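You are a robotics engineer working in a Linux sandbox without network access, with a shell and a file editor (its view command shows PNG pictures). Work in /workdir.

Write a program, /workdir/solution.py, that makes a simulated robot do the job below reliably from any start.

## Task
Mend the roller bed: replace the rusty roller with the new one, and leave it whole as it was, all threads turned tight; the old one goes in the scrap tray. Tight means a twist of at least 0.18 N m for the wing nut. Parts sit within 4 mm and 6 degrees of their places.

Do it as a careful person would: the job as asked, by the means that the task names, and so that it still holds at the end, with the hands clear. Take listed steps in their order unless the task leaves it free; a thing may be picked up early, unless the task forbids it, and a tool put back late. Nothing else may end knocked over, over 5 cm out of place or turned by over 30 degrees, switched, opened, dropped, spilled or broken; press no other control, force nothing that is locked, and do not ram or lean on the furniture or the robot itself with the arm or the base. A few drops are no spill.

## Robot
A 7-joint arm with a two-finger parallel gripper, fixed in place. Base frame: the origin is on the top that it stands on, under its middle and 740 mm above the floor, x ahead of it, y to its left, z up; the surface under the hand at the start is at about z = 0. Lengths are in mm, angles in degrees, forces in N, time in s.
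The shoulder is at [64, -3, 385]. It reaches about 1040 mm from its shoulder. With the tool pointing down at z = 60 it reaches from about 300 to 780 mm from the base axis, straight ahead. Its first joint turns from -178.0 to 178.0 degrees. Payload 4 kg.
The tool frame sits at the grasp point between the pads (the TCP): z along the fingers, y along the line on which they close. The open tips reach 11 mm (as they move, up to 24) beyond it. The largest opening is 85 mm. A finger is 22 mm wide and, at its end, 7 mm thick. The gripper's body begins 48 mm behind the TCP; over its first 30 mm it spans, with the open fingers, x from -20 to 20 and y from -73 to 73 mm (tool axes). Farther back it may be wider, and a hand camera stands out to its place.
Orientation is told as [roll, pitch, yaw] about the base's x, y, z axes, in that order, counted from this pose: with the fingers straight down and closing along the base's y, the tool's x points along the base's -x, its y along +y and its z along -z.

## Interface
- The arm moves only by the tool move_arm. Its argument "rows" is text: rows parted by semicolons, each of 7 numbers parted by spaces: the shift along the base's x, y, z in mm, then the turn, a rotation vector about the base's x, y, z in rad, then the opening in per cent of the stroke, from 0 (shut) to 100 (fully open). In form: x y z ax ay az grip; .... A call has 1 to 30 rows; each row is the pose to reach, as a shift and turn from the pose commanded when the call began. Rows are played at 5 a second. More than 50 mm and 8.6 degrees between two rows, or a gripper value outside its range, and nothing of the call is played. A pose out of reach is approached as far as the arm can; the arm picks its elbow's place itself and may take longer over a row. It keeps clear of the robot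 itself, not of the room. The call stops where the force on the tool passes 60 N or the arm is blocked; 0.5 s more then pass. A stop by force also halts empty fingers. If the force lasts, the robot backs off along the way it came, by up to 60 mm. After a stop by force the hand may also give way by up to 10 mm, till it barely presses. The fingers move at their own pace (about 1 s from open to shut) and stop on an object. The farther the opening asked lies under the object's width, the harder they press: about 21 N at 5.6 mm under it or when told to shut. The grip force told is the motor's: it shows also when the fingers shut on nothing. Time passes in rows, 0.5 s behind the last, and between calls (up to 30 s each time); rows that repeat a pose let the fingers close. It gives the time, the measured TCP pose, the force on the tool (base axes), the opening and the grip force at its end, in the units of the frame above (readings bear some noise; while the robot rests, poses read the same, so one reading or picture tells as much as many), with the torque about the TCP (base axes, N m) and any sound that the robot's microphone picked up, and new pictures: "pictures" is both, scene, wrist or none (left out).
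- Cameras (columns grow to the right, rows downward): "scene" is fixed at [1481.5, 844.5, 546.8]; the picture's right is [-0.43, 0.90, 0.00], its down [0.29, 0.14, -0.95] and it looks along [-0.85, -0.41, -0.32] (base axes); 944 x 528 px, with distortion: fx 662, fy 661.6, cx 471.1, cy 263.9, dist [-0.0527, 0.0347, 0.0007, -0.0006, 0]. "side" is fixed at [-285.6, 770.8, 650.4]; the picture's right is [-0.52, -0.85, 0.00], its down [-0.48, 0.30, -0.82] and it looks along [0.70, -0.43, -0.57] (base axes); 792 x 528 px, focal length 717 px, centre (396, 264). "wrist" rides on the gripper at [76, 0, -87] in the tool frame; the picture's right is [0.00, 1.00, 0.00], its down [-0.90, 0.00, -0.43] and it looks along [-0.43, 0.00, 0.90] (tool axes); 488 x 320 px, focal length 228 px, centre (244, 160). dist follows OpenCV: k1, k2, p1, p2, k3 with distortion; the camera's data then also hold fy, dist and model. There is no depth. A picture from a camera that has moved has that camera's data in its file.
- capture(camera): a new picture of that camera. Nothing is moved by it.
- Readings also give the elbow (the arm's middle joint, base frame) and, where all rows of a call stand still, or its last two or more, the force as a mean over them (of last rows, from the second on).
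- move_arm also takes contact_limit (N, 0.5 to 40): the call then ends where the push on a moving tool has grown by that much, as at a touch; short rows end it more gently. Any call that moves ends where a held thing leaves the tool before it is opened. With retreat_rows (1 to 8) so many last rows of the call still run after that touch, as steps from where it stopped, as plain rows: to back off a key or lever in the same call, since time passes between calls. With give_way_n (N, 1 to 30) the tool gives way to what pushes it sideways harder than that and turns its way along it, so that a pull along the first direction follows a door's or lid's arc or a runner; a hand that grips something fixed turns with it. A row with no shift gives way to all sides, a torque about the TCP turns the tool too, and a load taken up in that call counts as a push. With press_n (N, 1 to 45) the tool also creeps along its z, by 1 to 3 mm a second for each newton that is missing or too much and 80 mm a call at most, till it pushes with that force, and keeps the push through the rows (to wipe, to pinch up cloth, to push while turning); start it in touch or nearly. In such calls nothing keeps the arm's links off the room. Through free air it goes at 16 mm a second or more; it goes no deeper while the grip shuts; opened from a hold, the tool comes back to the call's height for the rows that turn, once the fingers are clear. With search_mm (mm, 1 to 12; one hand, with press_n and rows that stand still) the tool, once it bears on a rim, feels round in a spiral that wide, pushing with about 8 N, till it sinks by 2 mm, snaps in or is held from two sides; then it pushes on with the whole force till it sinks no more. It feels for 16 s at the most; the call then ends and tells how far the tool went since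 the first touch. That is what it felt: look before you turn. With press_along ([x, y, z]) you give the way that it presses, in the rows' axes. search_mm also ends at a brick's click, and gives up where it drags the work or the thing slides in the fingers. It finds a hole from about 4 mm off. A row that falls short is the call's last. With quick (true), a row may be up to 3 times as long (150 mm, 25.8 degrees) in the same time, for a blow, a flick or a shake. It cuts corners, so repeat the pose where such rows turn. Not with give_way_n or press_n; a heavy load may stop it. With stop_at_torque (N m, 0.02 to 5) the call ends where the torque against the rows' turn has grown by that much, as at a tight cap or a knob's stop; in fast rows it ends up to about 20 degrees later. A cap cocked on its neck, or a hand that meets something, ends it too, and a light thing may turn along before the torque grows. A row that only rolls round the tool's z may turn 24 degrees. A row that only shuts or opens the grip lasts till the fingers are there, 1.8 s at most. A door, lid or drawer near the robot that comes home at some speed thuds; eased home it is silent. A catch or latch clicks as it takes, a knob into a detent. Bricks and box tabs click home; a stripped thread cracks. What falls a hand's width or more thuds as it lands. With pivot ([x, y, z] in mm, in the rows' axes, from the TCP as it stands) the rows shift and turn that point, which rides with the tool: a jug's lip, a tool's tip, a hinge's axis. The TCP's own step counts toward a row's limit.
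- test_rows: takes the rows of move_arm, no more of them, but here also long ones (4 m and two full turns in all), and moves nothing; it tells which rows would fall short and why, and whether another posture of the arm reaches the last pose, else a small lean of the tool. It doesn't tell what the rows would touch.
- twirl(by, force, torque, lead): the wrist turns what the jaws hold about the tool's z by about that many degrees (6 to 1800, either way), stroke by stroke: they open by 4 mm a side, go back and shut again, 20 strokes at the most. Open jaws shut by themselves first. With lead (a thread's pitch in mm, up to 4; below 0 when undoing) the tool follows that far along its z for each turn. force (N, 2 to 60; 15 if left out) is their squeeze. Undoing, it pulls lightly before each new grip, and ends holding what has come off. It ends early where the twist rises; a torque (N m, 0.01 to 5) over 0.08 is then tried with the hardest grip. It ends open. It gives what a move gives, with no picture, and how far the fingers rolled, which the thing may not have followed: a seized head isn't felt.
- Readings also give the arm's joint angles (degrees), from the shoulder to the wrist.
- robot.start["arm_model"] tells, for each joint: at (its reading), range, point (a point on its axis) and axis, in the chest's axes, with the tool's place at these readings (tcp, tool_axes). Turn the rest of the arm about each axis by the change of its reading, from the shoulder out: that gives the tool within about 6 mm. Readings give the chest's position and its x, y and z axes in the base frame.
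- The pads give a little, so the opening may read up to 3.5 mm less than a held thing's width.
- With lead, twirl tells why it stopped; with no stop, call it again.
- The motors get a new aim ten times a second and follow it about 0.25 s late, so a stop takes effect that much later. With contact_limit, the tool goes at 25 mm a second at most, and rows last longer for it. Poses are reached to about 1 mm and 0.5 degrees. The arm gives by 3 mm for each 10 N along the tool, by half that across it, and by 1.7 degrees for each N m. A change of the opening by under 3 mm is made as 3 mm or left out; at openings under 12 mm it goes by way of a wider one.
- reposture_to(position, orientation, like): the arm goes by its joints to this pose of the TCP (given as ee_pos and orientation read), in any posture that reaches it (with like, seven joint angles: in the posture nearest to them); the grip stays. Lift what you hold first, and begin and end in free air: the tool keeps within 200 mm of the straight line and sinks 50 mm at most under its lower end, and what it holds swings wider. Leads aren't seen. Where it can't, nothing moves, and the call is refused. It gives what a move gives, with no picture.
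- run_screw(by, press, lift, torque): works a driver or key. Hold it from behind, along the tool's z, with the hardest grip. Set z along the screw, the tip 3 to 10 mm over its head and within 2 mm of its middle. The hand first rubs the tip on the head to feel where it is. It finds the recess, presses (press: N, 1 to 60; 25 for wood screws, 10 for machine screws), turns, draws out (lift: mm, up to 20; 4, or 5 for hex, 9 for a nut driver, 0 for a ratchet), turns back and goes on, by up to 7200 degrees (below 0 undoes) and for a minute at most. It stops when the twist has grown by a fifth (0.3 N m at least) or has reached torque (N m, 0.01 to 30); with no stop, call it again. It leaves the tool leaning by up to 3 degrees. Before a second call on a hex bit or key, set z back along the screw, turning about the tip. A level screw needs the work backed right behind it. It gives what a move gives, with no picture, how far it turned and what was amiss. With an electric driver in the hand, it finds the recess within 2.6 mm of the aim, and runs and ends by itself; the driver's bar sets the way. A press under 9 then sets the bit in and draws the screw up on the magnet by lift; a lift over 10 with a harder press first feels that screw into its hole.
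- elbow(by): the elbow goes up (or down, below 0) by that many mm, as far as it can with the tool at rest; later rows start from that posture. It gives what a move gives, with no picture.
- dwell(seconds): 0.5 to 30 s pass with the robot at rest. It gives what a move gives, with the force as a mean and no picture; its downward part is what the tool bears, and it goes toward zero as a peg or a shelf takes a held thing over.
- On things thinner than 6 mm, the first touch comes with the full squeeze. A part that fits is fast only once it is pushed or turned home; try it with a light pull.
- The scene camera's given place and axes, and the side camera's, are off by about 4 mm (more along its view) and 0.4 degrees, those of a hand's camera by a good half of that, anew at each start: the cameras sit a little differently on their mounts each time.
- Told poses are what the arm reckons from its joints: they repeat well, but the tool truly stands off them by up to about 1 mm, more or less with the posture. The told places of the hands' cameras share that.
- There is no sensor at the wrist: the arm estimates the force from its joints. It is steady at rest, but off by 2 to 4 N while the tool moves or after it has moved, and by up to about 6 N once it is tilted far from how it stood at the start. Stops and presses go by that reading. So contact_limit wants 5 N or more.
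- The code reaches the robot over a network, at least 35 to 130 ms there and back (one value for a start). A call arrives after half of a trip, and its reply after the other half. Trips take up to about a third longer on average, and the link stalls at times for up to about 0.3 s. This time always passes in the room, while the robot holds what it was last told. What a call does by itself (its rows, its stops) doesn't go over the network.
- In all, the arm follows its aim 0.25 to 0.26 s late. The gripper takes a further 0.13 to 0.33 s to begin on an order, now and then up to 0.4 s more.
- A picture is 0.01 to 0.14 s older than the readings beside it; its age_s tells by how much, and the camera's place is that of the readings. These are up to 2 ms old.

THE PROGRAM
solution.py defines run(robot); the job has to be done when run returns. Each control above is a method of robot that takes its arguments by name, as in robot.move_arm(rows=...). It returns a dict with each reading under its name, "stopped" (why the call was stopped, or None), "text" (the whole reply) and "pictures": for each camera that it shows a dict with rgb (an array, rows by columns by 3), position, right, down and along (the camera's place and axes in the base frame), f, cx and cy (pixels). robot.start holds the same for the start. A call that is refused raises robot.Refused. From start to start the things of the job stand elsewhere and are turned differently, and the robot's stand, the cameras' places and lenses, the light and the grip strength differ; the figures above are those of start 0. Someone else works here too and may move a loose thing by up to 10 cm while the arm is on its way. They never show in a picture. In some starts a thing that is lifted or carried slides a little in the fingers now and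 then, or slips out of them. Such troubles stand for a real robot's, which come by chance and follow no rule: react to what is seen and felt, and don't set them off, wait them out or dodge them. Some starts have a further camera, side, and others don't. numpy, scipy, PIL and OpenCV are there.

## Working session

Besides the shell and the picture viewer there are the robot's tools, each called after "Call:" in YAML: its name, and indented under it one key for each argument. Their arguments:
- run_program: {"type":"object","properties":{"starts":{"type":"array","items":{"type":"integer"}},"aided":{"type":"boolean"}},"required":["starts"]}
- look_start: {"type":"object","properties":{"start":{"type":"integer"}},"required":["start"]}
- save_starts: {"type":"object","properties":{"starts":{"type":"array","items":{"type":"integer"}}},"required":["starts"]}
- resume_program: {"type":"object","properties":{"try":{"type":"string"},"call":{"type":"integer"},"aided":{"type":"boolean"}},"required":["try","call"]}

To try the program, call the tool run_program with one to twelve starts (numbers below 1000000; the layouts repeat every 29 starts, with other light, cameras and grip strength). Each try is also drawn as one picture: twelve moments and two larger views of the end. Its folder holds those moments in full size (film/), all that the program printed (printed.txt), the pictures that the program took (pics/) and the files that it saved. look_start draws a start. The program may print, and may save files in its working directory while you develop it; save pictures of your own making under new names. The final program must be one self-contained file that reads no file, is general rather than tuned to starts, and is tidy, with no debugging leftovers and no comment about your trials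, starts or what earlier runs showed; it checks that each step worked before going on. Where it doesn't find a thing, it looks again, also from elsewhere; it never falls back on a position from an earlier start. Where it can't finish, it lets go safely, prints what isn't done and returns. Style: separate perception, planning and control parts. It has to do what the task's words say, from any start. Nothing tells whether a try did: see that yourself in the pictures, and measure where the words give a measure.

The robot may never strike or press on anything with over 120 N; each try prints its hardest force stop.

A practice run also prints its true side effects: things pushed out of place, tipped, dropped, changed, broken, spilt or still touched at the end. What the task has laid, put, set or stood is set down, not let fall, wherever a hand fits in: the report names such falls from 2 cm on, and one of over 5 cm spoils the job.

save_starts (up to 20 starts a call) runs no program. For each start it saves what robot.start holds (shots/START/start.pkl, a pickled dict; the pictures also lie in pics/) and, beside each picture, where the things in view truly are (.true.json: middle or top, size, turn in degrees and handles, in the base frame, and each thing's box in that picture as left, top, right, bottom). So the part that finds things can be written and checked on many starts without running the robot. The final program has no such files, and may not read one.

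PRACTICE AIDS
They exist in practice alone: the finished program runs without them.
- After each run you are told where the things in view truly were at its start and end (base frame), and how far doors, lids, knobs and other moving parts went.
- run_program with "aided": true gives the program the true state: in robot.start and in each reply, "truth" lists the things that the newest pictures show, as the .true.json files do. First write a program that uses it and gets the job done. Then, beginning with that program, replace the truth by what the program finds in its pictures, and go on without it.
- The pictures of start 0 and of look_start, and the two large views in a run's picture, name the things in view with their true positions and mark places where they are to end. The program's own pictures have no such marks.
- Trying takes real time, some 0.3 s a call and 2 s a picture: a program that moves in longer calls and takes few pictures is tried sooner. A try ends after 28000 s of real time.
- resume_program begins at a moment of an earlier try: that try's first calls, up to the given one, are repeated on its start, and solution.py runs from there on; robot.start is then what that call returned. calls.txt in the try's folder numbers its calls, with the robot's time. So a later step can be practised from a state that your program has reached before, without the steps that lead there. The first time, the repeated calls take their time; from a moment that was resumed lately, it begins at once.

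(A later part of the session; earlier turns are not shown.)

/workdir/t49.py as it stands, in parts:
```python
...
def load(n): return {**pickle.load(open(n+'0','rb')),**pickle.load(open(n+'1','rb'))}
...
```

View /workdir/runs/054_start154/film.png

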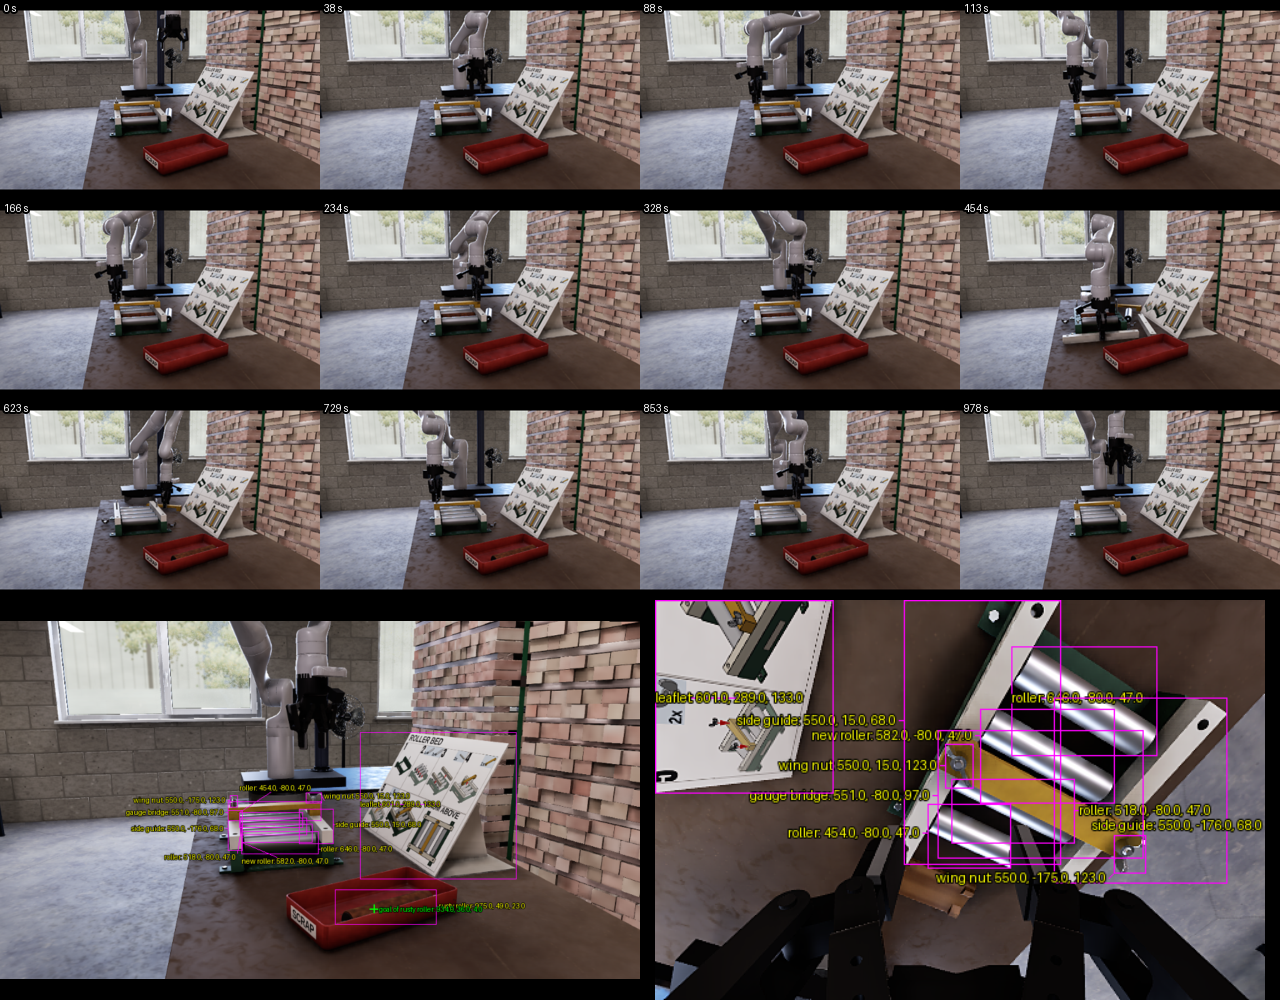

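```bash
cd /workdir && python3 - <<'E'
import json,glob
t=json.load(open(glob.glob('shots/0/pics/*scene*.true.json')[0] if glob.glob('shots/0/pics/*scene*.true.json') else glob.glob('shots/0/**/*.true.json',recursive=True)[0]))
for x in (t if isinstance(t,list) else t.get('things',t)):
    if 'scrap' in x['name'] or 'rusty' in x['name']: print(x)
E
for s in 154 156 162; do sed -n '/> lay_in_tray/,/> fit/p' runs/054_start$s/log.txt | cut -c1-200 | head -24; done
```

```text
{'name': 'rusty roller', 'centre': [418.0, 380.0, 47.0], 'size': [38.0, 200.0, 38.0], 'yaw': 180.0, 'tilt': 0, 'foot_top_z': [28.0, 66.0], 'box': [450, 303, 524, 328]}
{'name': 'bed scrap', 'top': [128.0, 301.0, 4.0], 'size': [124.0, 254.0], 'yaw': -178.0}
{'name': 'scrap tray', 'centre': [128.0, 301.0, 20.0], 'size': [130.0, 260.0, 40.0], 'yaw': -178.0, 'tilt': 0, 'foot_top_z': [0.0, 40.0], 'box': [450, 257, 572, 299]}
  > lay_in_tray rusty roller #258
    inspect #263 True q0.90 [-3.9 -0.5 14.6][ -0.1  -0.2 179.7] ERR [ 0.8 -1.6 -1. ] yaw -0.5 tilt 36
    inspect #265 True q0.98 [-4.2 -0.5 13.5][  0.3  -0.2 179.7] ERR [ 0.1 -2.  -0.2] yaw -0.4 tilt 36
    > let_go  #265
  > see_again rusty roller #267
    ! Lost('the rusty roller is not where it should be')
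  ! Lost('the rusty roller is not where it should be')
> back_off  #268
> locate rusty roller #269
  =  [974.7  48.4  21. ][  0.    0.1 107.4] ERR [-0.3 -0.6 -2. ] yaw -0.6 tilt 66
> scrap rusty roller #278
> fit new roller #278
  > lay_in_tray rusty roller #255
    inspect #260 True q0.93 [-7.3  0.9 16.1][ 0.  10.3  0.1] ERR [ 2.2 -0.5 -1.2] yaw 1.0 tilt 33
    inspect #262 True q0.88 [-7.4  1.3 12.9][ 0.  10.4  0.2] ERR [ 0.8 -1.2  1.6] yaw 1.0 tilt 33
    > let_go  #262
  > see_again rusty roller #264
    ! Lost('the rusty roller is not where it should be')
  ! Lost('the rusty roller is not where it should be')
> back_off  #265
> locate rusty roller #266
  =  [620.9 713.5  20.8][  0.    0.  115.8] ERR [-0.1 -0.5 -2.2] yaw -0.2 tilt 37
> scrap rusty roller #275
> fit new roller #275
  > lay_in_tray rusty roller #254
    inspect #260 True q0.99 [-3.9  0.3 14.6][ -0.6  -0.  179.9] ERR [0.4 0.1 0. ] yaw 0.5 tilt 20
    inspect #262 True q0.96 [-3.8  0.4 15.8][   1.2   -0.  -180. ] ERR [-0.4  0.8 -1.4] yaw -0.3 tilt 21
    > let_go  #262
  > see_again rusty roller #264
    ! Lost('the rusty roller is not where it should be')
  ! Lost('the rusty roller is not where it should be')
> back_off  #265
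> locate rusty roller #266
  =  [173.4 802.   22.1][ 0.  -0.  -3.5] ERR [-0.6  1.  -0.9] yaw -0.5 tilt 78
> scrap rusty roller #275
> fit new roller #275
```

Call:
run_program:
  starts: [163,164,165,166,167,168,169,170,171,172,173,174]
  aided: true

```text
start 163: the program ran to its end; ended at 982 s after 582 calls; force stops 0; side effects: none; picture: runs/055_start163/film.png
truly, at the start (base frame, mm): roller middle [655.0, -188.0, 47.0], turned 135.0 degrees; roller middle [610.0, -143.0, 47.0], turned 135.0 degrees; new roller middle [737.0, -298.0, 27.0], turned 135.0 degrees; roller middle [519.0, -52.0, 47.0], turned 135.0 degrees; side guide middle [654.0, -53.0, 68.0], turned 135.0 degrees; side guide middle [520.0, -187.0, 68.0], turned 135.0 degrees; gauge bridge middle [587.0, -120.0, 97.0], turned 135.0 degrees; wing nut middle [654.0, -53.0, 123.0], turned 135.0 degrees; wing nut middle [520.0, -187.0, 123.0], turned 135.0 degrees; rusty roller middle [564.0, -97.0, 47.0], turned 135.0 degrees; bed scrap top [345.0, 140.0, 4.0], turned 117.0 degrees; leaflet middle [357.0, -326.0, 133.0], turned 128.0 degrees
truly, at the end (base frame, mm): roller middle [655.0, -188.0, 47.0], turned 135.0 degrees; roller middle [610.0, -143.0, 47.0], turned 135.0 degrees; new roller middle [566.0, -97.0, 47.0], turned -45.0 degrees; roller middle [519.0, -52.0, 47.0], turned 135.0 degrees; side guide middle [654.0, -52.0, 68.0], turned 135.0 degrees; side guide middle [521.0, -187.0, 68.0], turned 135.0 degrees; gauge bridge middle [586.0, -121.0, 97.0], turned 135.0 degrees; wing nut middle [654.0, -53.0, 123.0], turned -136.0 degrees; wing nut middle [520.0, -187.0, 123.0], turned 23.0 degrees; rusty roller middle [345.0, 142.0, 23.0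], turned 117.0 degrees; bed scrap top [345.0, 140.0, 4.0], turned 117.0 degrees; leaflet middle [357.0, -326.0, 133.0], turned 128.0 degrees; scrap tray middle [345.0, 140.0, 20.0], turned 117.0 degrees
The roller bed is mended.
back #317; back #355; locate side guide #356; back #580 calls 583 t 982.2

start 164: the program ran to its end; ended at 988 s after 529 calls; force stops 0; side effects: none; picture: runs/055_start164/film.png
truly, at the start (base frame, mm): roller middle [259.0, 655.0, 47.0], turned -135.0 degrees; roller middle [214.0, 609.0, 47.0], turned -135.0 degrees; new roller middle [370.0, 737.0, 27.0], turned -135.0 degrees; roller middle [123.0, 519.0, 47.0], turned -135.0 degrees; side guide middle [124.0, 654.0, 68.0], turned -135.0 degrees; side guide middle [258.0, 520.0, 68.0], turned -135.0 degrees; gauge bridge middle [191.0, 587.0, 97.0], turned -135.0 degrees; wing nut middle [124.0, 654.0, 123.0], turned -135.0 degrees; wing nut middle [258.0, 520.0, 123.0], turned -135.0 degrees; rusty roller middle [168.0, 564.0, 47.0], turned -135.0 degrees; bed scrap top [28.0, 312.0, 4.0], turned -105.0 degrees; scrap tray middle [28.0, 312.0, 20.0], turned -105.0 degrees
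truly, at the end (base frame, mm): roller middle [259.0, 655.0, 47.0], turned -135.0 degrees; roller middle [214.0, 609.0, 47.0], turned -135.0 degrees; new roller middle [169.0, 565.0, 47.0], turned -135.0 degrees; roller middle [123.0, 519.0, 47.0], turned -135.0 degrees; side guide middle [124.0, 655.0, 68.0], turned -135.0 degrees; side guide middle [259.0, 521.0, 68.0], turned -135.0 degrees; gauge bridge middle [191.0, 587.0, 97.0], turned -135.0 degrees; wing nut middle [124.0, 654.0, 123.0], turned -14.0 degrees; wing nut middle [258.0, 520.0, 123.0], turned 120.0 degrees; rusty roller middle [31.0, 311.0, 23.0], turned -105.0 degrees; bed scrap top [28.0, 312.0, 4.0], turned -105.0 degrees; scrap tray middle [28.0, 312.0, 20.0], turned -105.0 degrees
The roller bed is mended.
back #527 calls 530 t 988.4

start 165: the program ran to its end; ended at 977 s after 549 calls; force stops 0; side effects: none; picture: runs/055_start165/film.png
truly, at the start (base frame, mm): roller middle [236.0, 335.0, 47.0], turned 45.0 degrees; roller middle [281.0, 380.0, 47.0], turned 45.0 degrees; new roller middle [197.0, 253.0, 22.0], turned 54.0 degrees; roller middle [372.0, 471.0, 47.0], turned 45.0 degrees; side guide middle [371.0, 336.0, 68.0], turned 45.0 degrees; side guide middle [237.0, 470.0, 68.0], turned 45.0 degrees; gauge bridge middle [304.0, 403.0, 97.0], turned 45.0 degrees; wing nut middle [371.0, 336.0, 123.0], turned 45.0 degrees; wing nut middle [237.0, 470.0, 123.0], turned 45.0 degrees; rusty roller middle [327.0, 426.0, 47.0], turned 45.0 degrees; bed scrap top [488.0, 729.0, 4.0], turned 63.0 degrees; leaflet middle [67.0, 647.0, 133.0], turned 50.0 degrees
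truly, at the end (base frame, mm): roller middle [236.0, 335.0, 47.0], turned 45.0 degrees; roller middle [281.0, 380.0, 47.0], turned 45.0 degrees; new roller middle [328.0, 426.0, 47.0], turned 45.0 degrees; roller middle [372.0, 471.0, 47.0], turned 45.0 degrees; side guide middle [371.0, 336.0, 68.0], turned 45.0 degrees; side guide middle [237.0, 471.0, 68.0], turned 45.0 degrees; gauge bridge middle [304.0, 404.0, 97.0], turned 45.0 degrees; wing nut middle [371.0, 336.0, 123.0], turned -84.0 degrees; wing nut middle [237.0, 470.0, 123.0], turned 95.0 degrees; rusty roller middle [497.0, 747.0, 23.0], turned 63.0 degrees; bed scrap top [488.0, 729.0, 4.0], turned 63.0 degrees; leaflet middle [67.0, 647.0, 133.0], turned 50.0 degrees; scrap tray middle [488.0, 729.0, 20.0], turned 63.0 degrees
The roller bed is mended.
back #547 calls 550 t 977.2

start 166: the program ran to its end; ended at 1431 s after 786 calls; force stops 0; side effects: none; picture: runs/055_start166/film.png
truly, at the start (base frame, mm): roller middle [655.0, -117.0, 47.0], turned 135.0 degrees; roller middle [610.0, -72.0, 47.0], turned 135.0 degrees; new roller middle [661.0, -235.0, 19.0], turned -39.0 degrees; roller middle [519.0, 19.0, 47.0], turned 135.0 degrees; side guide middle [654.0, 18.0, 68.0], turned 135.0 degrees; side guide middle [520.0, -116.0, 68.0], turned 135.0 degrees; gauge bridge middle [587.0, -49.0, 97.0], turned 135.0 degrees; wing nut middle [654.0, 18.0, 123.0], turned 135.0 degrees; wing nut middle [520.0, -116.0, 123.0], turned 135.0 degrees; rusty roller middle [564.0, -27.0, 47.0], turned 135.0 degrees; bed scrap top [418.0, 149.0, 4.0], turned 143.0 degrees; leaflet middle [324.0, -265.0, 133.0], turned 137.0 degrees
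truly, at the end (base frame, mm): roller middle [655.0, -117.0, 47.0], turned 135.0 degrees; roller middle [610.0, -72.0, 47.0], turned 135.0 degrees; new roller middle [564.0, -27.0, 47.0], turned -45.0 degrees; roller middle [519.0, 19.0, 47.0], turned 135.0 degrees; side guide middle [655.0, 19.0, 68.0], turned 135.0 degrees; side guide middle [520.0, -116.0, 68.0], turned 135.0 degrees; gauge bridge middle [586.0, -49.0, 97.0], turned 135.0 degrees; wing nut middle [654.0, 18.0, 123.0], turned -132.0 degrees; wing nut middle [520.0, -116.0, 123.0], turned -157.0 degrees; rusty roller middle [417.0, 151.0, 23.0], turned 143.0 degrees; bed scrap top [418.0, 149.0, 4.0], turned 143.0 degrees; leaflet middle [323.0, -265.0, 133.0], turned 136.0 degrees; scrap tray middle [418.0, 149.0, 20.0], turned 143.0 degrees
The roller bed is mended.
DROP wing nut is  #185 z165; back #185; locate wing nut #187; stand_up wing nut #196; get_free wing nut #196; back #211; locate wing nut #213; stand_up wing nut #224; get_free wing nut #224; back #236; locate wing nut #238; stand_up wing nut #247; locate wing nut #269; back #282; locate wing nut #283; DROP wing nut is  #308 z72; back #308; locate wing nut #310; stand_up wing nut #319; stand_up wing nut #348; locate wing nut #372; back #558; locate side guide #559; back #784 calls 787 t 1430.5

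start 167: the program ran to its end; ended at 964 s after 553 calls; force stops 0; side effects: none; picture: runs/055_start167/film.png
truly, at the start (base frame, mm): roller middle [655.0, -117.0, 47.0], turned 135.0 degrees; roller middle [610.0, -72.0, 47.0], turned 135.0 degrees; new roller middle [737.0, -228.0, 27.0], turned 135.0 degrees; roller middle [519.0, 19.0, 47.0], turned 135.0 degrees; side guide middle [654.0, 18.0, 68.0], turned 135.0 degrees; side guide middle [520.0, -116.0, 68.0], turned 135.0 degrees; gauge bridge middle [587.0, -49.0, 97.0], turned 135.0 degrees; wing nut middle [654.0, 18.0, 123.0], turned 135.0 degrees; wing nut middle [520.0, -116.0, 123.0], turned 135.0 degrees; rusty roller middle [564.0, -27.0, 47.0], turned 135.0 degrees; bed scrap top [365.0, 133.0, 4.0], turned 141.0 degrees; scrap tray middle [365.0, 133.0, 20.0], turned 141.0 degrees
truly, at the end (base frame, mm): roller middle [655.0, -117.0, 47.0], turned 135.0 degrees; roller middle [610.0, -72.0, 47.0], turned 135.0 degrees; new roller middle [565.0, -25.0, 47.0], turned 135.0 degrees; roller middle [519.0, 19.0, 47.0], turned 135.0 degrees; side guide middle [655.0, 18.0, 68.0], turned 135.0 degrees; side guide middle [520.0, -117.0, 68.0], turned 135.0 degrees; gauge bridge middle [588.0, -49.0, 97.0], turned 135.0 degrees; wing nut middle [654.0, 18.0, 123.0], turned -146.0 degrees; wing nut middle [520.0, -116.0, 123.0], turned -149.0 degrees; rusty roller middle [368.0, 131.0, 23.0], turned 141.0 degrees; bed scrap top [365.0, 133.0, 4.0], turned 141.0 degrees; leaflet middle [308.0, -268.0, 133.0], turned 132.0 degrees; scrap tray middle [365.0, 133.0, 20.0], turned 141.0 degrees
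The roller bed is mended.
DROP bridge is no #205 z54; back #205; locate bridge #207; DROP side guide i #329 z157; back #329; locate side guide #331; back #551 calls 554 t 964.0

start 168: the program ran to its end; ended at 1028 s after 587 calls; force stops 0; side effects: none; picture: runs/055_start168/film.png
truly, at the start (base frame, mm): roller middle [300.0, -201.0, 47.0], turned -45.0 degrees; roller middle [345.0, -246.0, 47.0], turned -45.0 degrees; new roller middle [304.0, -85.0, 19.0], turned 141.0 degrees; roller middle [436.0, -337.0, 47.0], turned -45.0 degrees; side guide middle [301.0, -336.0, 68.0], turned -45.0 degrees; side guide middle [435.0, -202.0, 68.0], turned -45.0 degrees; gauge bridge middle [368.0, -269.0, 97.0], turned -45.0 degrees; wing nut middle [301.0, -336.0, 123.0], turned -45.0 degrees; wing nut middle [435.0, -202.0, 123.0], turned -45.0 degrees; rusty roller middle [390.0, -291.0, 47.0], turned -45.0 degrees; bed scrap top [715.0, -489.0, 4.0], turned -70.0 degrees
truly, at the end (base frame, mm): roller middle [300.0, -201.0, 47.0], turned -45.0 degrees; roller middle [345.0, -246.0, 47.0], turned -45.0 degrees; new roller middle [392.0, -291.0, 47.0], turned -45.0 degrees; roller middle [436.0, -337.0, 47.0], turned -45.0 degrees; side guide middle [300.0, -336.0, 68.0], turned -45.0 degrees; side guide middle [436.0, -202.0, 68.0], turned -45.0 degrees; gauge bridge middle [367.0, -269.0, 97.0], turned -45.0 degrees; wing nut middle [301.0, -336.0, 123.0], turned 2.0 degrees; wing nut middle [435.0, -202.0, 123.0], turned -157.0 degrees; rusty roller middle [713.0, -486.0, 23.0], turned 110.0 degrees; bed scrap top [715.0, -489.0, 4.0], turned -70.0 degrees; leaflet middle [603.0, -63.0, 133.0], turned -47.0 degrees
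The roller bed is mended.
back #370; locate side guide #371; back #585 calls 588 t 1028.3

start 169: the program ran to its end; ended at 982 s after 556 calls; force stops 0; side effects: none; picture: runs/055_start169/film.png
truly, at the start (base frame, mm): roller middle [454.0, 20.0, 47.0], turned 0.0 degrees; roller middle [518.0, 20.0, 47.0], turned 0.0 degrees; new roller middle [375.0, -11.0, 19.0], turned -11.0 degrees; roller middle [646.0, 20.0, 47.0], turned 0.0 degrees; side guide middle [550.0, -75.0, 68.0], turned 0.0 degrees; side guide middle [550.0, 115.0, 68.0], turned 0.0 degrees; gauge bridge middle [550.0, 20.0, 97.0], turned 0.0 degrees; wing nut middle [550.0, -75.0, 123.0], turned 0.0 degrees; wing nut middle [550.0, 115.0, 123.0], turned 0.0 degrees; rusty roller middle [582.0, 20.0, 47.0], turned 0.0 degrees; bed scrap top [932.0, 17.0, 4.0], turned -7.0 degrees
truly, at the end (base frame, mm): roller middle [454.0, 20.0, 47.0], turned 0.0 degrees; roller middle [518.0, 20.0, 47.0], turned 0.0 degrees; new roller middle [583.0, 19.0, 47.0], turned 0.0 degrees; roller middle [646.0, 20.0, 47.0], turned 0.0 degrees; side guide middle [551.0, -75.0, 68.0], turned 0.0 degrees; side guide middle [550.0, 115.0, 68.0], turned 0.0 degrees; gauge bridge middle [551.0, 21.0, 97.0], turned 0.0 degrees; wing nut middle [550.0, -75.0, 123.0], turned -163.0 degrees; wing nut middle [550.0, 115.0, 123.0], turned 61.0 degrees; rusty roller middle [968.0, 13.0, 23.0], turned -7.0 degrees; bed scrap top [932.0, 17.0, 4.0], turned -7.0 degrees; leaflet middle [608.0, 304.0, 133.0], turned -3.0 degrees
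The roller bed is mended.
back #273; locate rusty roller #274; back #554 calls 557 t 982.3

start 170: the program ran to its end; ended at 920 s after 521 calls; force stops 0; side effects: none; picture: runs/055_start170/film.png
truly, at the start (base frame, mm): roller middle [596.0, 330.0, 47.0], turned 180.0 degrees; roller middle [532.0, 330.0, 47.0], turned 180.0 degrees; new roller middle [733.0, 310.0, 27.0], turned 180.0 degrees; roller middle [404.0, 330.0, 47.0], turned 180.0 degrees; side guide middle [500.0, 425.0, 68.0], turned -180.0 degrees; side guide middle [500.0, 235.0, 68.0], turned -180.0 degrees; gauge bridge middle [500.0, 330.0, 97.0], turned -180.0 degrees; wing nut middle [500.0, 425.0, 123.0], turned -180.0 degrees; wing nut middle [500.0, 235.0, 123.0], turned -180.0 degrees; rusty roller middle [468.0, 330.0, 47.0], turned 180.0 degrees; bed scrap top [148.0, 305.0, 4.0], turned 149.0 degrees; scrap tray middle [148.0, 305.0, 20.0], turned 149.0 degrees
truly, at the end (base frame, mm): roller middle [596.0, 330.0, 47.0], turned 180.0 degrees; roller middle [532.0, 330.0, 47.0], turned 180.0 degrees; new roller middle [469.0, 331.0, 47.0], turned 180.0 degrees; roller middle [404.0, 330.0, 47.0], turned 180.0 degrees; side guide middle [500.0, 426.0, 68.0], turned -180.0 degrees; side guide middle [500.0, 236.0, 68.0], turned -180.0 degrees; gauge bridge middle [500.0, 330.0, 97.0], turned 180.0 degrees; wing nut middle [500.0, 425.0, 123.0], turned -89.0 degrees; wing nut middle [500.0, 235.0, 123.0], turned -105.0 degrees; rusty roller middle [136.0, 312.0, 23.0], turned 149.0 degrees; bed scrap top [148.0, 305.0, 4.0], turned 149.0 degrees; scrap tray middle [148.0, 305.0, 20.0], turned 149.0 degrees
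The roller bed is mended.
back #519 calls 522 t 920.0

start 171: the program ran to its end; ended at 965 s after 547 calls; force stops 0; side effects: none; picture: runs/055_start171/film.png
truly, at the start (base frame, mm): roller middle [342.0, 229.0, 47.0], turned 45.0 degrees; roller middle [387.0, 274.0, 47.0], turned 45.0 degrees; new roller middle [276.0, 418.0, 19.0], turned 158.0 degrees; roller middle [478.0, 365.0, 47.0], turned 45.0 degrees; side guide middle [477.0, 230.0, 68.0], turned 45.0 degrees; side guide middle [343.0, 364.0, 68.0], turned 45.0 degrees; gauge bridge middle [410.0, 297.0, 97.0], turned 45.0 degrees; wing nut middle [477.0, 230.0, 123.0], turned 45.0 degrees; wing nut middle [343.0, 364.0, 123.0], turned 45.0 degrees; rusty roller middle [433.0, 320.0, 47.0], turned 45.0 degrees; bed scrap top [652.0, 588.0, 4.0], turned 18.0 degrees
truly, at the end (base frame, mm): roller middle [342.0, 229.0, 47.0], turned 45.0 degrees; roller middle [387.0, 274.0, 47.0], turned 45.0 degrees; new roller middle [432.0, 320.0, 47.0], turned -135.0 degrees; roller middle [478.0, 365.0, 47.0], turned 45.0 degrees; side guide middle [477.0, 231.0, 68.0], turned 45.0 degrees; side guide middle [344.0, 365.0, 68.0], turned 45.0 degrees; gauge bridge middle [410.0, 299.0, 97.0], turned 45.0 degrees; wing nut middle [477.0, 230.0, 123.0], turned -113.0 degrees; wing nut middle [343.0, 364.0, 123.0], turned 93.0 degrees; rusty roller middle [673.0, 594.0, 23.0], turned 18.0 degrees; bed scrap top [652.0, 588.0, 4.0], turned 18.0 degrees; leaflet middle [98.0, 507.0, 133.0], turned 50.0 degrees
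The roller bed is mended.
DROP bridge is no #199 z159; back #199; locate bridge #201; back #545 calls 548 t 965.4

start 172: the program ran to its end; ended at 961 s after 531 calls; force stops 0; side effects: none; picture: runs/055_start172/film.png
truly, at the start (base frame, mm): roller middle [307.0, 335.0, 47.0], turned 45.0 degrees; roller middle [352.0, 380.0, 47.0], turned 45.0 degrees; new roller middle [257.0, 274.0, 19.0], turned -133.0 degrees; roller middle [443.0, 471.0, 47.0], turned 45.0 degrees; side guide middle [442.0, 336.0, 68.0], turned 45.0 degrees; side guide middle [308.0, 470.0, 68.0], turned 45.0 degrees; gauge bridge middle [375.0, 403.0, 97.0], turned 45.0 degrees; wing nut middle [442.0, 336.0, 123.0], turned 45.0 degrees; wing nut middle [308.0, 470.0, 123.0], turned 45.0 degrees; rusty roller middle [397.0, 426.0, 47.0], turned 45.0 degrees; bed scrap top [542.0, 659.0, 4.0], turned 14.0 degrees
truly, at the end (base frame, mm): roller middle [307.0, 335.0, 47.0], turned 45.0 degrees; roller middle [352.0, 380.0, 47.0], turned 45.0 degrees; new roller middle [396.0, 427.0, 47.0], turned -135.0 degrees; roller middle [443.0, 471.0, 47.0], turned 45.0 degrees; side guide middle [443.0, 336.0, 68.0], turned 45.0 degrees; side guide middle [308.0, 471.0, 68.0], turned 45.0 degrees; gauge bridge middle [375.0, 404.0, 97.0], turned 45.0 degrees; wing nut middle [442.0, 336.0, 123.0], turned -108.0 degrees; wing nut middle [308.0, 470.0, 123.0], turned 90.0 degrees; rusty roller middle [542.0, 650.0, 23.0], turned 14.0 degrees; bed scrap top [542.0, 659.0, 4.0], turned 14.0 degrees; leaflet middle [103.0, 565.0, 133.0], turned 54.0 degrees; scrap tray middle [542.0, 659.0, 20.0], turned 14.0 degrees
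The roller bed is mended.
back #529 calls 532 t 960.9

start 173: the program ran to its end; ended at 959 s after 539 calls; force stops 0; side effects: none; picture: runs/055_start173/film.png
truly, at the start (base frame, mm): roller middle [546.0, 380.0, 47.0], turned 180.0 degrees; roller middle [482.0, 380.0, 47.0], turned 180.0 degrees; new roller middle [683.0, 360.0, 27.0], turned 180.0 degrees; roller middle [354.0, 380.0, 47.0], turned 180.0 degrees; side guide middle [450.0, 475.0, 68.0], turned -180.0 degrees; side guide middle [450.0, 285.0, 68.0], turned -180.0 degrees; gauge bridge middle [450.0, 380.0, 97.0], turned -180.0 degrees; wing nut middle [450.0, 475.0, 123.0], turned -180.0 degrees; wing nut middle [450.0, 285.0, 123.0], turned -180.0 degrees; rusty roller middle [418.0, 380.0, 47.0], turned 180.0 degrees; bed scrap top [167.0, 325.0, 4.0], turned 170.0 degrees; leaflet middle [551.0, 94.0, 133.0], turned 173.0 degrees; scrap tray middle [167.0, 325.0, 20.0], turned 170.0 degrees
truly, at the end (base frame, mm): roller middle [546.0, 380.0, 47.0], turned 180.0 degrees; roller middle [482.0, 380.0, 47.0], turned 180.0 degrees; new roller middle [417.0, 381.0, 47.0], turned -180.0 degrees; roller middle [354.0, 380.0, 47.0], turned 180.0 degrees; side guide middle [451.0, 476.0, 68.0], turned -180.0 degrees; side guide middle [450.0, 285.0, 68.0], turned 180.0 degrees; gauge bridge middle [450.0, 380.0, 97.0], turned 180.0 degrees; wing nut middle [450.0, 475.0, 123.0], turned -80.0 degrees; wing nut middle [450.0, 285.0, 123.0], turned -112.0 degrees; rusty roller middle [170.0, 326.0, 23.0], turned 170.0 degrees; bed scrap top [167.0, 325.0, 4.0], turned 170.0 degrees; scrap tray middle [167.0, 325.0, 20.0], turned 170.0 degrees; leaflet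 middle [551.0, 94.0, 133.0], turned 173.0 degrees
The roller bed is mended.
back #537 calls 540 t 959.4

start 174: the program ran to its end; ended at 982 s after 563 calls; force stops 0; side effects: none; picture: runs/055_start174/film.png
truly, at the start (base frame, mm): roller middle [546.0, 380.0, 47.0], turned -180.0 degrees; roller middle [482.0, 380.0, 47.0], turned -180.0 degrees; new roller middle [683.0, 360.0, 27.0], turned -180.0 degrees; roller middle [354.0, 380.0, 47.0], turned -180.0 degrees; side guide middle [450.0, 475.0, 68.0], turned -180.0 degrees; side guide middle [450.0, 285.0, 68.0], turned -180.0 degrees; gauge bridge middle [450.0, 380.0, 97.0], turned -180.0 degrees; wing nut middle [450.0, 475.0, 123.0], turned -180.0 degrees; wing nut middle [450.0, 285.0, 123.0], turned -180.0 degrees; rusty roller middle [418.0, 380.0, 47.0], turned -180.0 degrees; bed scrap top [128.0, 301.0, 4.0], turned -178.0 degrees; leaflet middle [530.0, 53.0, 133.0], turned -178.0 degrees
truly, at the end (base frame, mm): roller middle [546.0, 380.0, 47.0], turned -180.0 degrees; roller middle [482.0, 380.0, 47.0], turned -180.0 degrees; new roller middle [418.0, 381.0, 47.0], turned 180.0 degrees; roller middle [354.0, 380.0, 47.0], turned -180.0 degrees; side guide middle [451.0, 475.0, 68.0], turned -180.0 degrees; side guide middle [450.0, 285.0, 68.0], turned 180.0 degrees; gauge bridge middle [450.0, 380.0, 97.0], turned 180.0 degrees; wing nut middle [450.0, 475.0, 123.0], turned -90.0 degrees; wing nut middle [450.0, 285.0, 123.0], turned -94.0 degrees; rusty roller middle [126.0, 310.0, 23.0], turned -177.0 degrees; bed scrap top [128.0, 301.0, 4.0], turned -178.0 degrees; scrap tray middle [128.0, 301.0, 20.0], turned -178.0 degrees
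The roller bed is mended.
DROP wing nut is  #104 z165; back #104; locate wing nut #106; back #561 calls 564 t 982.3
```

```bash
cd /workdir; grep -n "#3[0-2][0-9]" runs/055_start163/log.txt | cut -c1-210 | head -30; echo; sed -n '/#18[0-9]/,/#38[0-9]/p' runs/055_start166/log.txt | cut -c1-190 | head -90
```

```text
127:    inspect #302 True q0.93 [-4.7  0.4  9.5][  2.3   0.3 179.9] ERR [-0.3 -0.3  1.6] yaw 0.1 tilt 1
128:    > let_go  #302
130:  > see_again new roller #304
132:> fit side guide #305
133:  > take side guide #305
134:    still_there #310 True q0.94 [ 659.2 -456.9    0.3][   0.     0.  -149.9] ERR [1.2 0.1 0.3] yaw 0.1 tilt 0
135:    still_there #313 True q1.00 [ 659.1 -456.9    0.8][   0.     0.  -149.9] ERR [1.1 0.1 0.8] yaw 0.1 tilt 0
136:    inspect #315 True q1.00 [13.6  0.5 35.4][ -30.6   -0.3 -177.3] ERR [ 1.5 -0.1  2.2] yaw 0.1 tilt 0
137:    > lift  #315
138:      inspect #317 True q0.99 [13.5  0.6 35.7][ -30.5   -0.3 -177.3] ERR [ 0.8 -0.3  2.1] yaw 0.1 tilt 0
139:  > insert  #317
142:> back_off  #317
143:> park  #318
144:  inspect #321 True q0.98 [13.5  0.8 36. ][ -30.3   -0.3 -177.4] ERR [0.7 0.4 1.4] yaw 0.1 tilt 1
145:  #323 t543 [ 638.5 -468.4   30.8] F [0.5, -1.7, 0.6] Tz 0.16 w 24.0 stopped in row 2: the force on the tool changed by as much as was asked; the commanded pose now lies on the ro 
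146:  inspect #324 True q0.97 [13.5  0.6 35.2][ -31.    -0.3 -177.1] ERR [ 0.9 -0.   2.6] yaw 0.1 tilt 0
147:  > let_go  #324
148:> fit side guide #326
149:  > take side guide #326

    grip #181 [-0.2  0.  33.4] w15.6
    rises #183 True [ 519.9 -116.9  149.2]
    = None
  > park  #184
    #185 t357 [ 497.  -161.4  164.9] F [-1.2, -1.2, -0.3] Tz 0.04 w 0.0 stopped in row 5: the held thing left the tool; the commanded pose is now the measured one 
    ! Lost('the wing nut is not where it should be')
  ! Lost('the wing nut is not where it should be')
> back_off  #185
> felt_on_stud  #187
  = False
> locate wing nut #187
  = TOPPLED [ 540.  -179.6    0.2][ 0.   0.  68.4] ERR [ 0.5 -1.2  0.2] yaw -0.6 tilt 90
> stand_up wing nut #196
  > take wing nut #196
    > get_free wing nut #196
      still_there #201 True q0.64 [ 539.9 -179.2    0.2][ 0.   0.  68.5] ERR [ 0.5 -0.8  0.2] yaw -0.5 tilt 90
      still_there #204 True q0.00 [ 539.9 -179.2    0.2][ 0.   0.  68.5] ERR [ 0.5 -0.8  0.2] yaw -0.5 tilt 90
      #209 t401 [ 512.3 -211.5   35.3] F [-2.6, -0.8, -0.5] Tz 0.07 w 15.1 stopped in row 2: the force on the tool changed by as much as was asked; the commanded pose now lies on the ro 
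      #210 t402 [ 512.5 -212.6   35.3] F [-2.4, -1.0, 1.1] Tz 0.11 w 15.1 stopped in row 1: the force on the tool changed by as much as was asked; the commanded pose now lies on the ro 
      #211 t403 [ 512.4 -211.9   35.3] F [-1.8, 0.6, 1.6] Tz 0.08 w 15.1 stopped in row 1: the force on the tool changed by as much as was asked; the commanded pose now lies on the ro 
      ! Lost('the wing nut is not where it should be')
    ! Lost('the wing nut is not where it should be')
  ! Lost('the wing nut is not where it should be')
> back_off  #211
> locate wing nut #213
  = TOPPLED [ 515.7 -198.5    0.2][  0.    0.  107.9] ERR [ 0.9 -0.1  0.1] yaw -0.1 tilt 90
> stand_up wing nut #224
  > take wing nut #224
    > get_free wing nut #224
      still_there #228 True q0.70 [ 515.8 -198.5    0.3][  0.   0. 107.] ERR [ 0.9 -0.2  0.2] yaw -1.0 tilt 90
      still_there #231 True q0.00 [ 515.8 -198.5    0.3][  0.   0. 107.] ERR [ 0.9 -0.2  0.2] yaw -1.0 tilt 90
      #236 t453 [ 499.4 -217.1   26.2] F [-0.9, -1.4, -1.0] Tz 0.12 w 20.1 stopped in row 2: the force on the tool changed by as much as was asked; the commanded pose now lies on the ro 
      ! Lost('the wing nut is not where it should be')
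    ! Lost('the wing nut is not where it should be')
  ! Lost('the wing nut is not where it should be')
> back_off  #236
> locate wing nut #238
  = TOPPLED [ 493.8 -215.5    0.2][  0.    0.  127.5] ERR [ 1.1 -0.6  0.1] yaw -0.5 tilt 90
> stand_up wing nut #247
  > take wing nut #247
    still_there #255 True q0.93 [ 493.5 -215.8    0.3][  0.    0.  127.5] ERR [ 0.8 -0.9  0.2] yaw -0.5 tilt 90
    still_there #258 True q0.71 [ 493.5 -215.8    0.2][  0.    0.  127.9] ERR [ 0.8 -0.8  0.1] yaw -0.1 tilt 90
    inspect #260 False q0.00 [-9.4 -0.6 23.1][ -28.2    0.3 -177.3] ERR [ 0.8 -0.8  0.1] yaw -0.1 tilt 90
    > lift  #260
      inspect #262 False q0.00 [-9.4 -0.6 23.1][ -28.2    0.3 -177.3] ERR [ 0.7 -0.1  0.4] yaw -0.1 tilt 90
  > locate wing nut #269
    =  [ 486.6 -197.1   -0. ][   0.     0.  -165.9] ERR [ 0.6 -1.1 -0.2] yaw -1.9 tilt 0
> remove wing nut #278
  > take wing nut #278
    still_there #282 False q0.00 [ 486.6 -197.1   -0. ][   0.     0.  -165.9] ERR [ 69.6 -59.1  -0.2] yaw -6.9 tilt 0
    ! Lost('the wing nut is not where it should be')
  ! Lost('the wing nut is not where it should be')
> back_off  #282
> felt_on_stud  #283
  = False
> locate wing nut #283
  =  [ 418.2 -139.2    0.1][   0.     0.  -158.5] ERR [ 1.2 -1.2 -0. ] yaw 0.5 tilt 0
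> remove wing nut #295
  > take wing nut #295
    still_there #299 True q0.92 [ 418.2 -138.7    0.1][   0.     0.  -158.7] ERR [ 1.2 -0.7 -0. ] yaw 0.3 tilt 0
    still_there #302 True q0.90 [ 419.  -138.2    0.2][   0.     0.  -158.3] ERR [ 2.  -0.2  0. ] yaw 0.7 tilt 0
    inspect #304 True q1.00 [ 0.   0.5 26. ][  0.2  -0.2 158.2] ERR [1.6 0.2 0. ] yaw 2.4 tilt 1
    > lift  #304
      inspect #306 True q1.00 [-0.3  0.6 26. ][  0.2  -0.2 157.8] ERR [ 1.6 -0.2 -0.1] yaw 2.0 tilt 1
  > park  #306
    #308 t577 [ 527.3 -259.2   71.5] F [-1.5, -0.9, 0.6] Tz -0.03 w 0.0 stopped in row 8: the held thing left the tool; the commanded pose is now the measured one 
    ! Lost('the wing nut is not where it should be')
  ! Lost('the wing nut is not where it should be')
> back_off  #308
> felt_on_stud  #310
  = False
> locate wing nut #310
  = TOPPLED [ 514.3 -267.6    0.2][  0.    0.  -50.8] ERR [ 1.2 -0.9  0.3] yaw 0.2 tilt 118
> stand_up wing nut #319
  > take wing nut #319
    still_there #323 True q0.94 [ 513.8 -268.3    0.3][  0.    0.  -51.4] ERR [ 0.7 -1.6  0.4] yaw -0.4 tilt 118
    still_there #326 True q0.69 [ 514.2 -268.3    0.3][  0.    0.  -51.1] ERR [ 1.1 -1.7  0.4] yaw -0.1 tilt 118
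    inspect #328 False q0.00 [-3.8  0.  23.7][ 0.  10.   0.1] ERR [ 1.1 -1.7  0.4] yaw -0.1 tilt 118
    > lift  #328
      inspect #330 False q0.00 [-3.8  0.  23.7][ 0.  10.   0.1] ERR [ 0.9 -1.3  0.2] yaw -0.1 tilt 118
  > park  #331
    inspect #340 False q0.00 [-3.8  0.  23.7][ 0.  10.   0.1] ERR [1.7 0.6 0.9] yaw 0.2 tilt 116
    #342 t662 [210.8 277.9  24.1] F [-1.5, -0.4, 1.9] Tz 0.0 w 40.0 stopped in row 2: the force on the tool changed by as much as was asked; the commanded pose now lies on the ro 
    inspect #343 False q0.00 [-3.8  0.  23.7][ 0.  10.   0.1] ERR [1.8 0.3 0.3] yaw 0.2 tilt 118
    > let_go  #343
> stand_up wing nut #348
  > take wing nut #348
    still_there #352 True q0.71 [211.5 277.6   0.1][0.  0.  9.1] ERR [ 2.2 -1.   0.2] yaw 0.1 tilt 118
    still_there #355 True q0.69 [212.1 277.8  -0.1][ 0.   0.  10.4] ERR [ 2.7 -0.8 -0.1] yaw 1.4 tilt 118
    inspect #357 False q0.00 [10.4 -0.5 23. ][ -0.3 -33.    1.2] ERR [ 2.7  1.2 -0.1] yaw 1.4 tilt 118
```

```bash
cd /workdir && awk 'length>120 {print FILENAME":"FNR": "$0}' src/*.py | sed 's/^src\///'
```

```text
05_shapes.py:25: NUT_PROFILE = [(0, 0), (8.3, 0), (8, 2), (17.5, 6), (20, 12), (20, 17.5), (17.5, 21.7), (13.8, 21.7), (6.5, 11), (0, 11)]
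05_shapes.py:37: LEAFLET_BOXES = [Box((-LEAFLET_WIDTH / 2, 0, 0), (LEAFLET_WIDTH / 2, 6, LEAFLET_SHEET), Pose(R=turn("x", -LEAFLET_LEAN))),
05_shapes.py:90:     return [Edges(tone, sides, (1, 0, 0), np.sign(sides) * (0, 1, 0)), Edges(tone, ends, (0, 1, 0), np.sign(ends) * (1, 0, 0))]
05_shapes.py:105:     return bar_outline("white", GUIDE_SIZE, [(-PIN_X, PIN_HOLE_RADIUS), (0, STUD_HOLE_RADIUS), (PIN_X, PIN_HOLE_RADIUS)], eye)
05_shapes.py:230:     return Kind(kind.name, moved(kind.boxes, standing), lambda eye: [edges.facing_away(eye) for edges in border] + [arch],
05_shapes.py:248:     """A nut that rests on its hub and one wing, or on both wings. It is taken by the wing tips, which lie over its frame."""
10_view.py:89:         """A grey picture in which things of one kind stand out bright: the least of some mixes of red, green and blue."""
12_find.py:113:     if seen.kind.small and seen.pose.p[2] > 10 and not others.hold(seen.pose(grid([-8, 0, 8], [-8, 0, 8], [-6, -12]))).any():
12_find.py:120:     """The likeliest Sighting, or None, of a part that may lie anyhow: upright or on its side, on the bench or on `others`."""
12_find.py:125:                  ((0, 0), (30, 0), (60, 0), (GUIDE_TOP, 0), (25, -11), (25, 11), (45, -22), (45, 22), (65, -11), (65, 11))]
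12_find.py:160:                   for tilt, along, down in itertools.product((0, -8, 8, -16, 16, -25, 25, -35, 35), (0, -5, 5, -10, 10), (0, 6))]
12_find.py:188:                 bare |= view.sees(points) & (warmth > 0.14) & (warmth < 0.65) & (red > green) & (red > 0.08) & (red < 0.7)
20_plan.py:80: SIGHT_LINE = Solids([Box((-3, -3, 15), (3, 3, 115), Pose((0, 0, 12), turn("y", 142)))])     # from the pads to the camera
20_plan.py:95:         """How far points lie within the strip along the bed that the wrist keeps to. Tall things may stand behind the bench."""
20_plan.py:136:     """An arc; made with the hand upright if leaning would bend the wrist to its end, or near straight, where it flips."""
20_plan.py:147:     """Of (cost, option) pairs, the one whose cost is least when the tests have added theirs; (inf, None) if none will do.
20_plan.py:167:     """The legs of a low and free way from one pose to another: up, across and down; short ones if the hand leans far."""
20_plan.py:200:     return next((height for height in np.arange(35.0, 140.0, 2.0) if body.gap(pose.raised(height), obstacles) > 5), HOVER)
20_plan.py:220:         options.append((0.2 * abs(wrap(spin, 180)) + 0.02 * abs(wrist_angle(tool)) + 2 * abs(lean) + 0.5 * more + strain(tool), tool))
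20_plan.py:262:     """The tilt at which a toppled part is let go to stand up. One that is upside down gets only to its side in one go."""
20_plan.py:292:     """The cost of bringing the open hand to a pose along its axis. Its boxes are generous, so at a pinch they may touch."""
20_plan.py:306:     """The cost of leaning the hand far: for the room that the forearm needs and for the ranges of the wrist's joints."""
20_plan.py:322:     return [(1.5 * abs(askew) + abs(along) * (1 if kind.round else 4) + higher * (2 if kind.round else 20) + 2.5 * abs(pitch),
20_plan.py:332:     holds = usual_holds(kind, (0,) if thing.seated else kind.shifts) + (leaning_holds(kind) if kind.upright is NUT else [])
20_plan.py:336:             more += strain(tool) + strain(tool.backed(HOVER)) + 250 * sum(tool.distance(other) < 24 for other in thing.tried)
20_plan.py:340:         cost = taking_cost(world, kind, grip.tool, grip.opening, obstacles) + 60 * (SIGHT_LINE.gap(grip.tool, obstacles) < 0)
20_plan.py:351:     options = [(cost + strain(pose @ tool) + strain((pose @ tool).raised(70)), pose) for cost, pose in alike(thing.kind, goal)]
20_plan.py:380:     poses = [(300 + 2 * abs(wrap(pose.yaw, 90)), world.bed @ pose.turned("z", flip)) for pose in poses for flip in (0, 180)]
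20_plan.py:386:     tools = [(cost, pose @ hold.inverse()) for cost, hold in holds or [(0, usual_hold(kind, flip)) for flip in (0, 180)]]
20_plan.py:399:     """A Grip from above, or None, for a thing that offers none of the usual ones. The thing may turn as the fingers shut."""
20_plan.py:412:         grips += [(cost + 3 * less, (Grip(thing.pose, tool.inverse() @ thing.pose, width + 12 - less), width)) for less in (0, 7)]
20_plan.py:441:     _, place = cheapest(free_places(world, thing, kind, frame, world.boxes(thing) + world.blocked, 8, yaws), place_cost, way_cost)
20_plan.py:472:         return 2 * retaking_cost(world, kind, pose, obstacles, kind.small and leaning_holds(kind)) if kind.upright else 0.0
20_plan.py:486:     step, yaws = (8, np.arange(-120, 121, 30 if kind is NUT else 7.5)) if thing.seated else (16, np.arange(-180, 180, 15))
20_plan.py:494:     """Choose where the parts that are to come off the bed will wait; the long ones first, in the order that suits all best."""
20_plan.py:503:         holds = [(8 * abs(pitch), usual_hold(thing.kind, flip, pitch=pitch)) for flip in (0, 180) for pitch in (0, -20, 20)]
20_plan.py:517:     """For a toppled part in the hand: where it will stand, in the tool's frame, if let go well past its tipping point."""
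20_plan.py:557:         cost += tightness(min(hand.gap(at.raised(up), obstacles) for at in (tool, drawn_back(tool)) for up in (over, HOVER)), 6, 20)
20_plan.py:580:     options = [(cost + 4 * lift, pose.raised(lift)) for cost, pose in options if cost < np.inf for lift in range(0, 18, 2)]
30_control.py:132:         return View(self.reading["pictures"]["wrist"], self.mount).behind(moved(finger_boxes(self.width), self.pose), wholly=True)
30_control.py:136:         return [View(self.robot.capture(camera=name)["pictures"][name]) for name in self.robot.start["pictures"] if name != "wrist"]
40_hand.py:137:         """See how the held thing lies in the fingers now. False if that is not clear; a Setback if it has tilted far."""
45_nuts.py:86:                 raise Trouble("the wing nut is seized") if abs(arm.twist) > 1 else Setback("the wing nut slips in the fingers")
45_nuts.py:119:             self.arm.follow([start.swung(self.nut.seat.p, turn("z", by * t)).raised(-sink * t) for t in shares], stop_at_torque=0.6)
```

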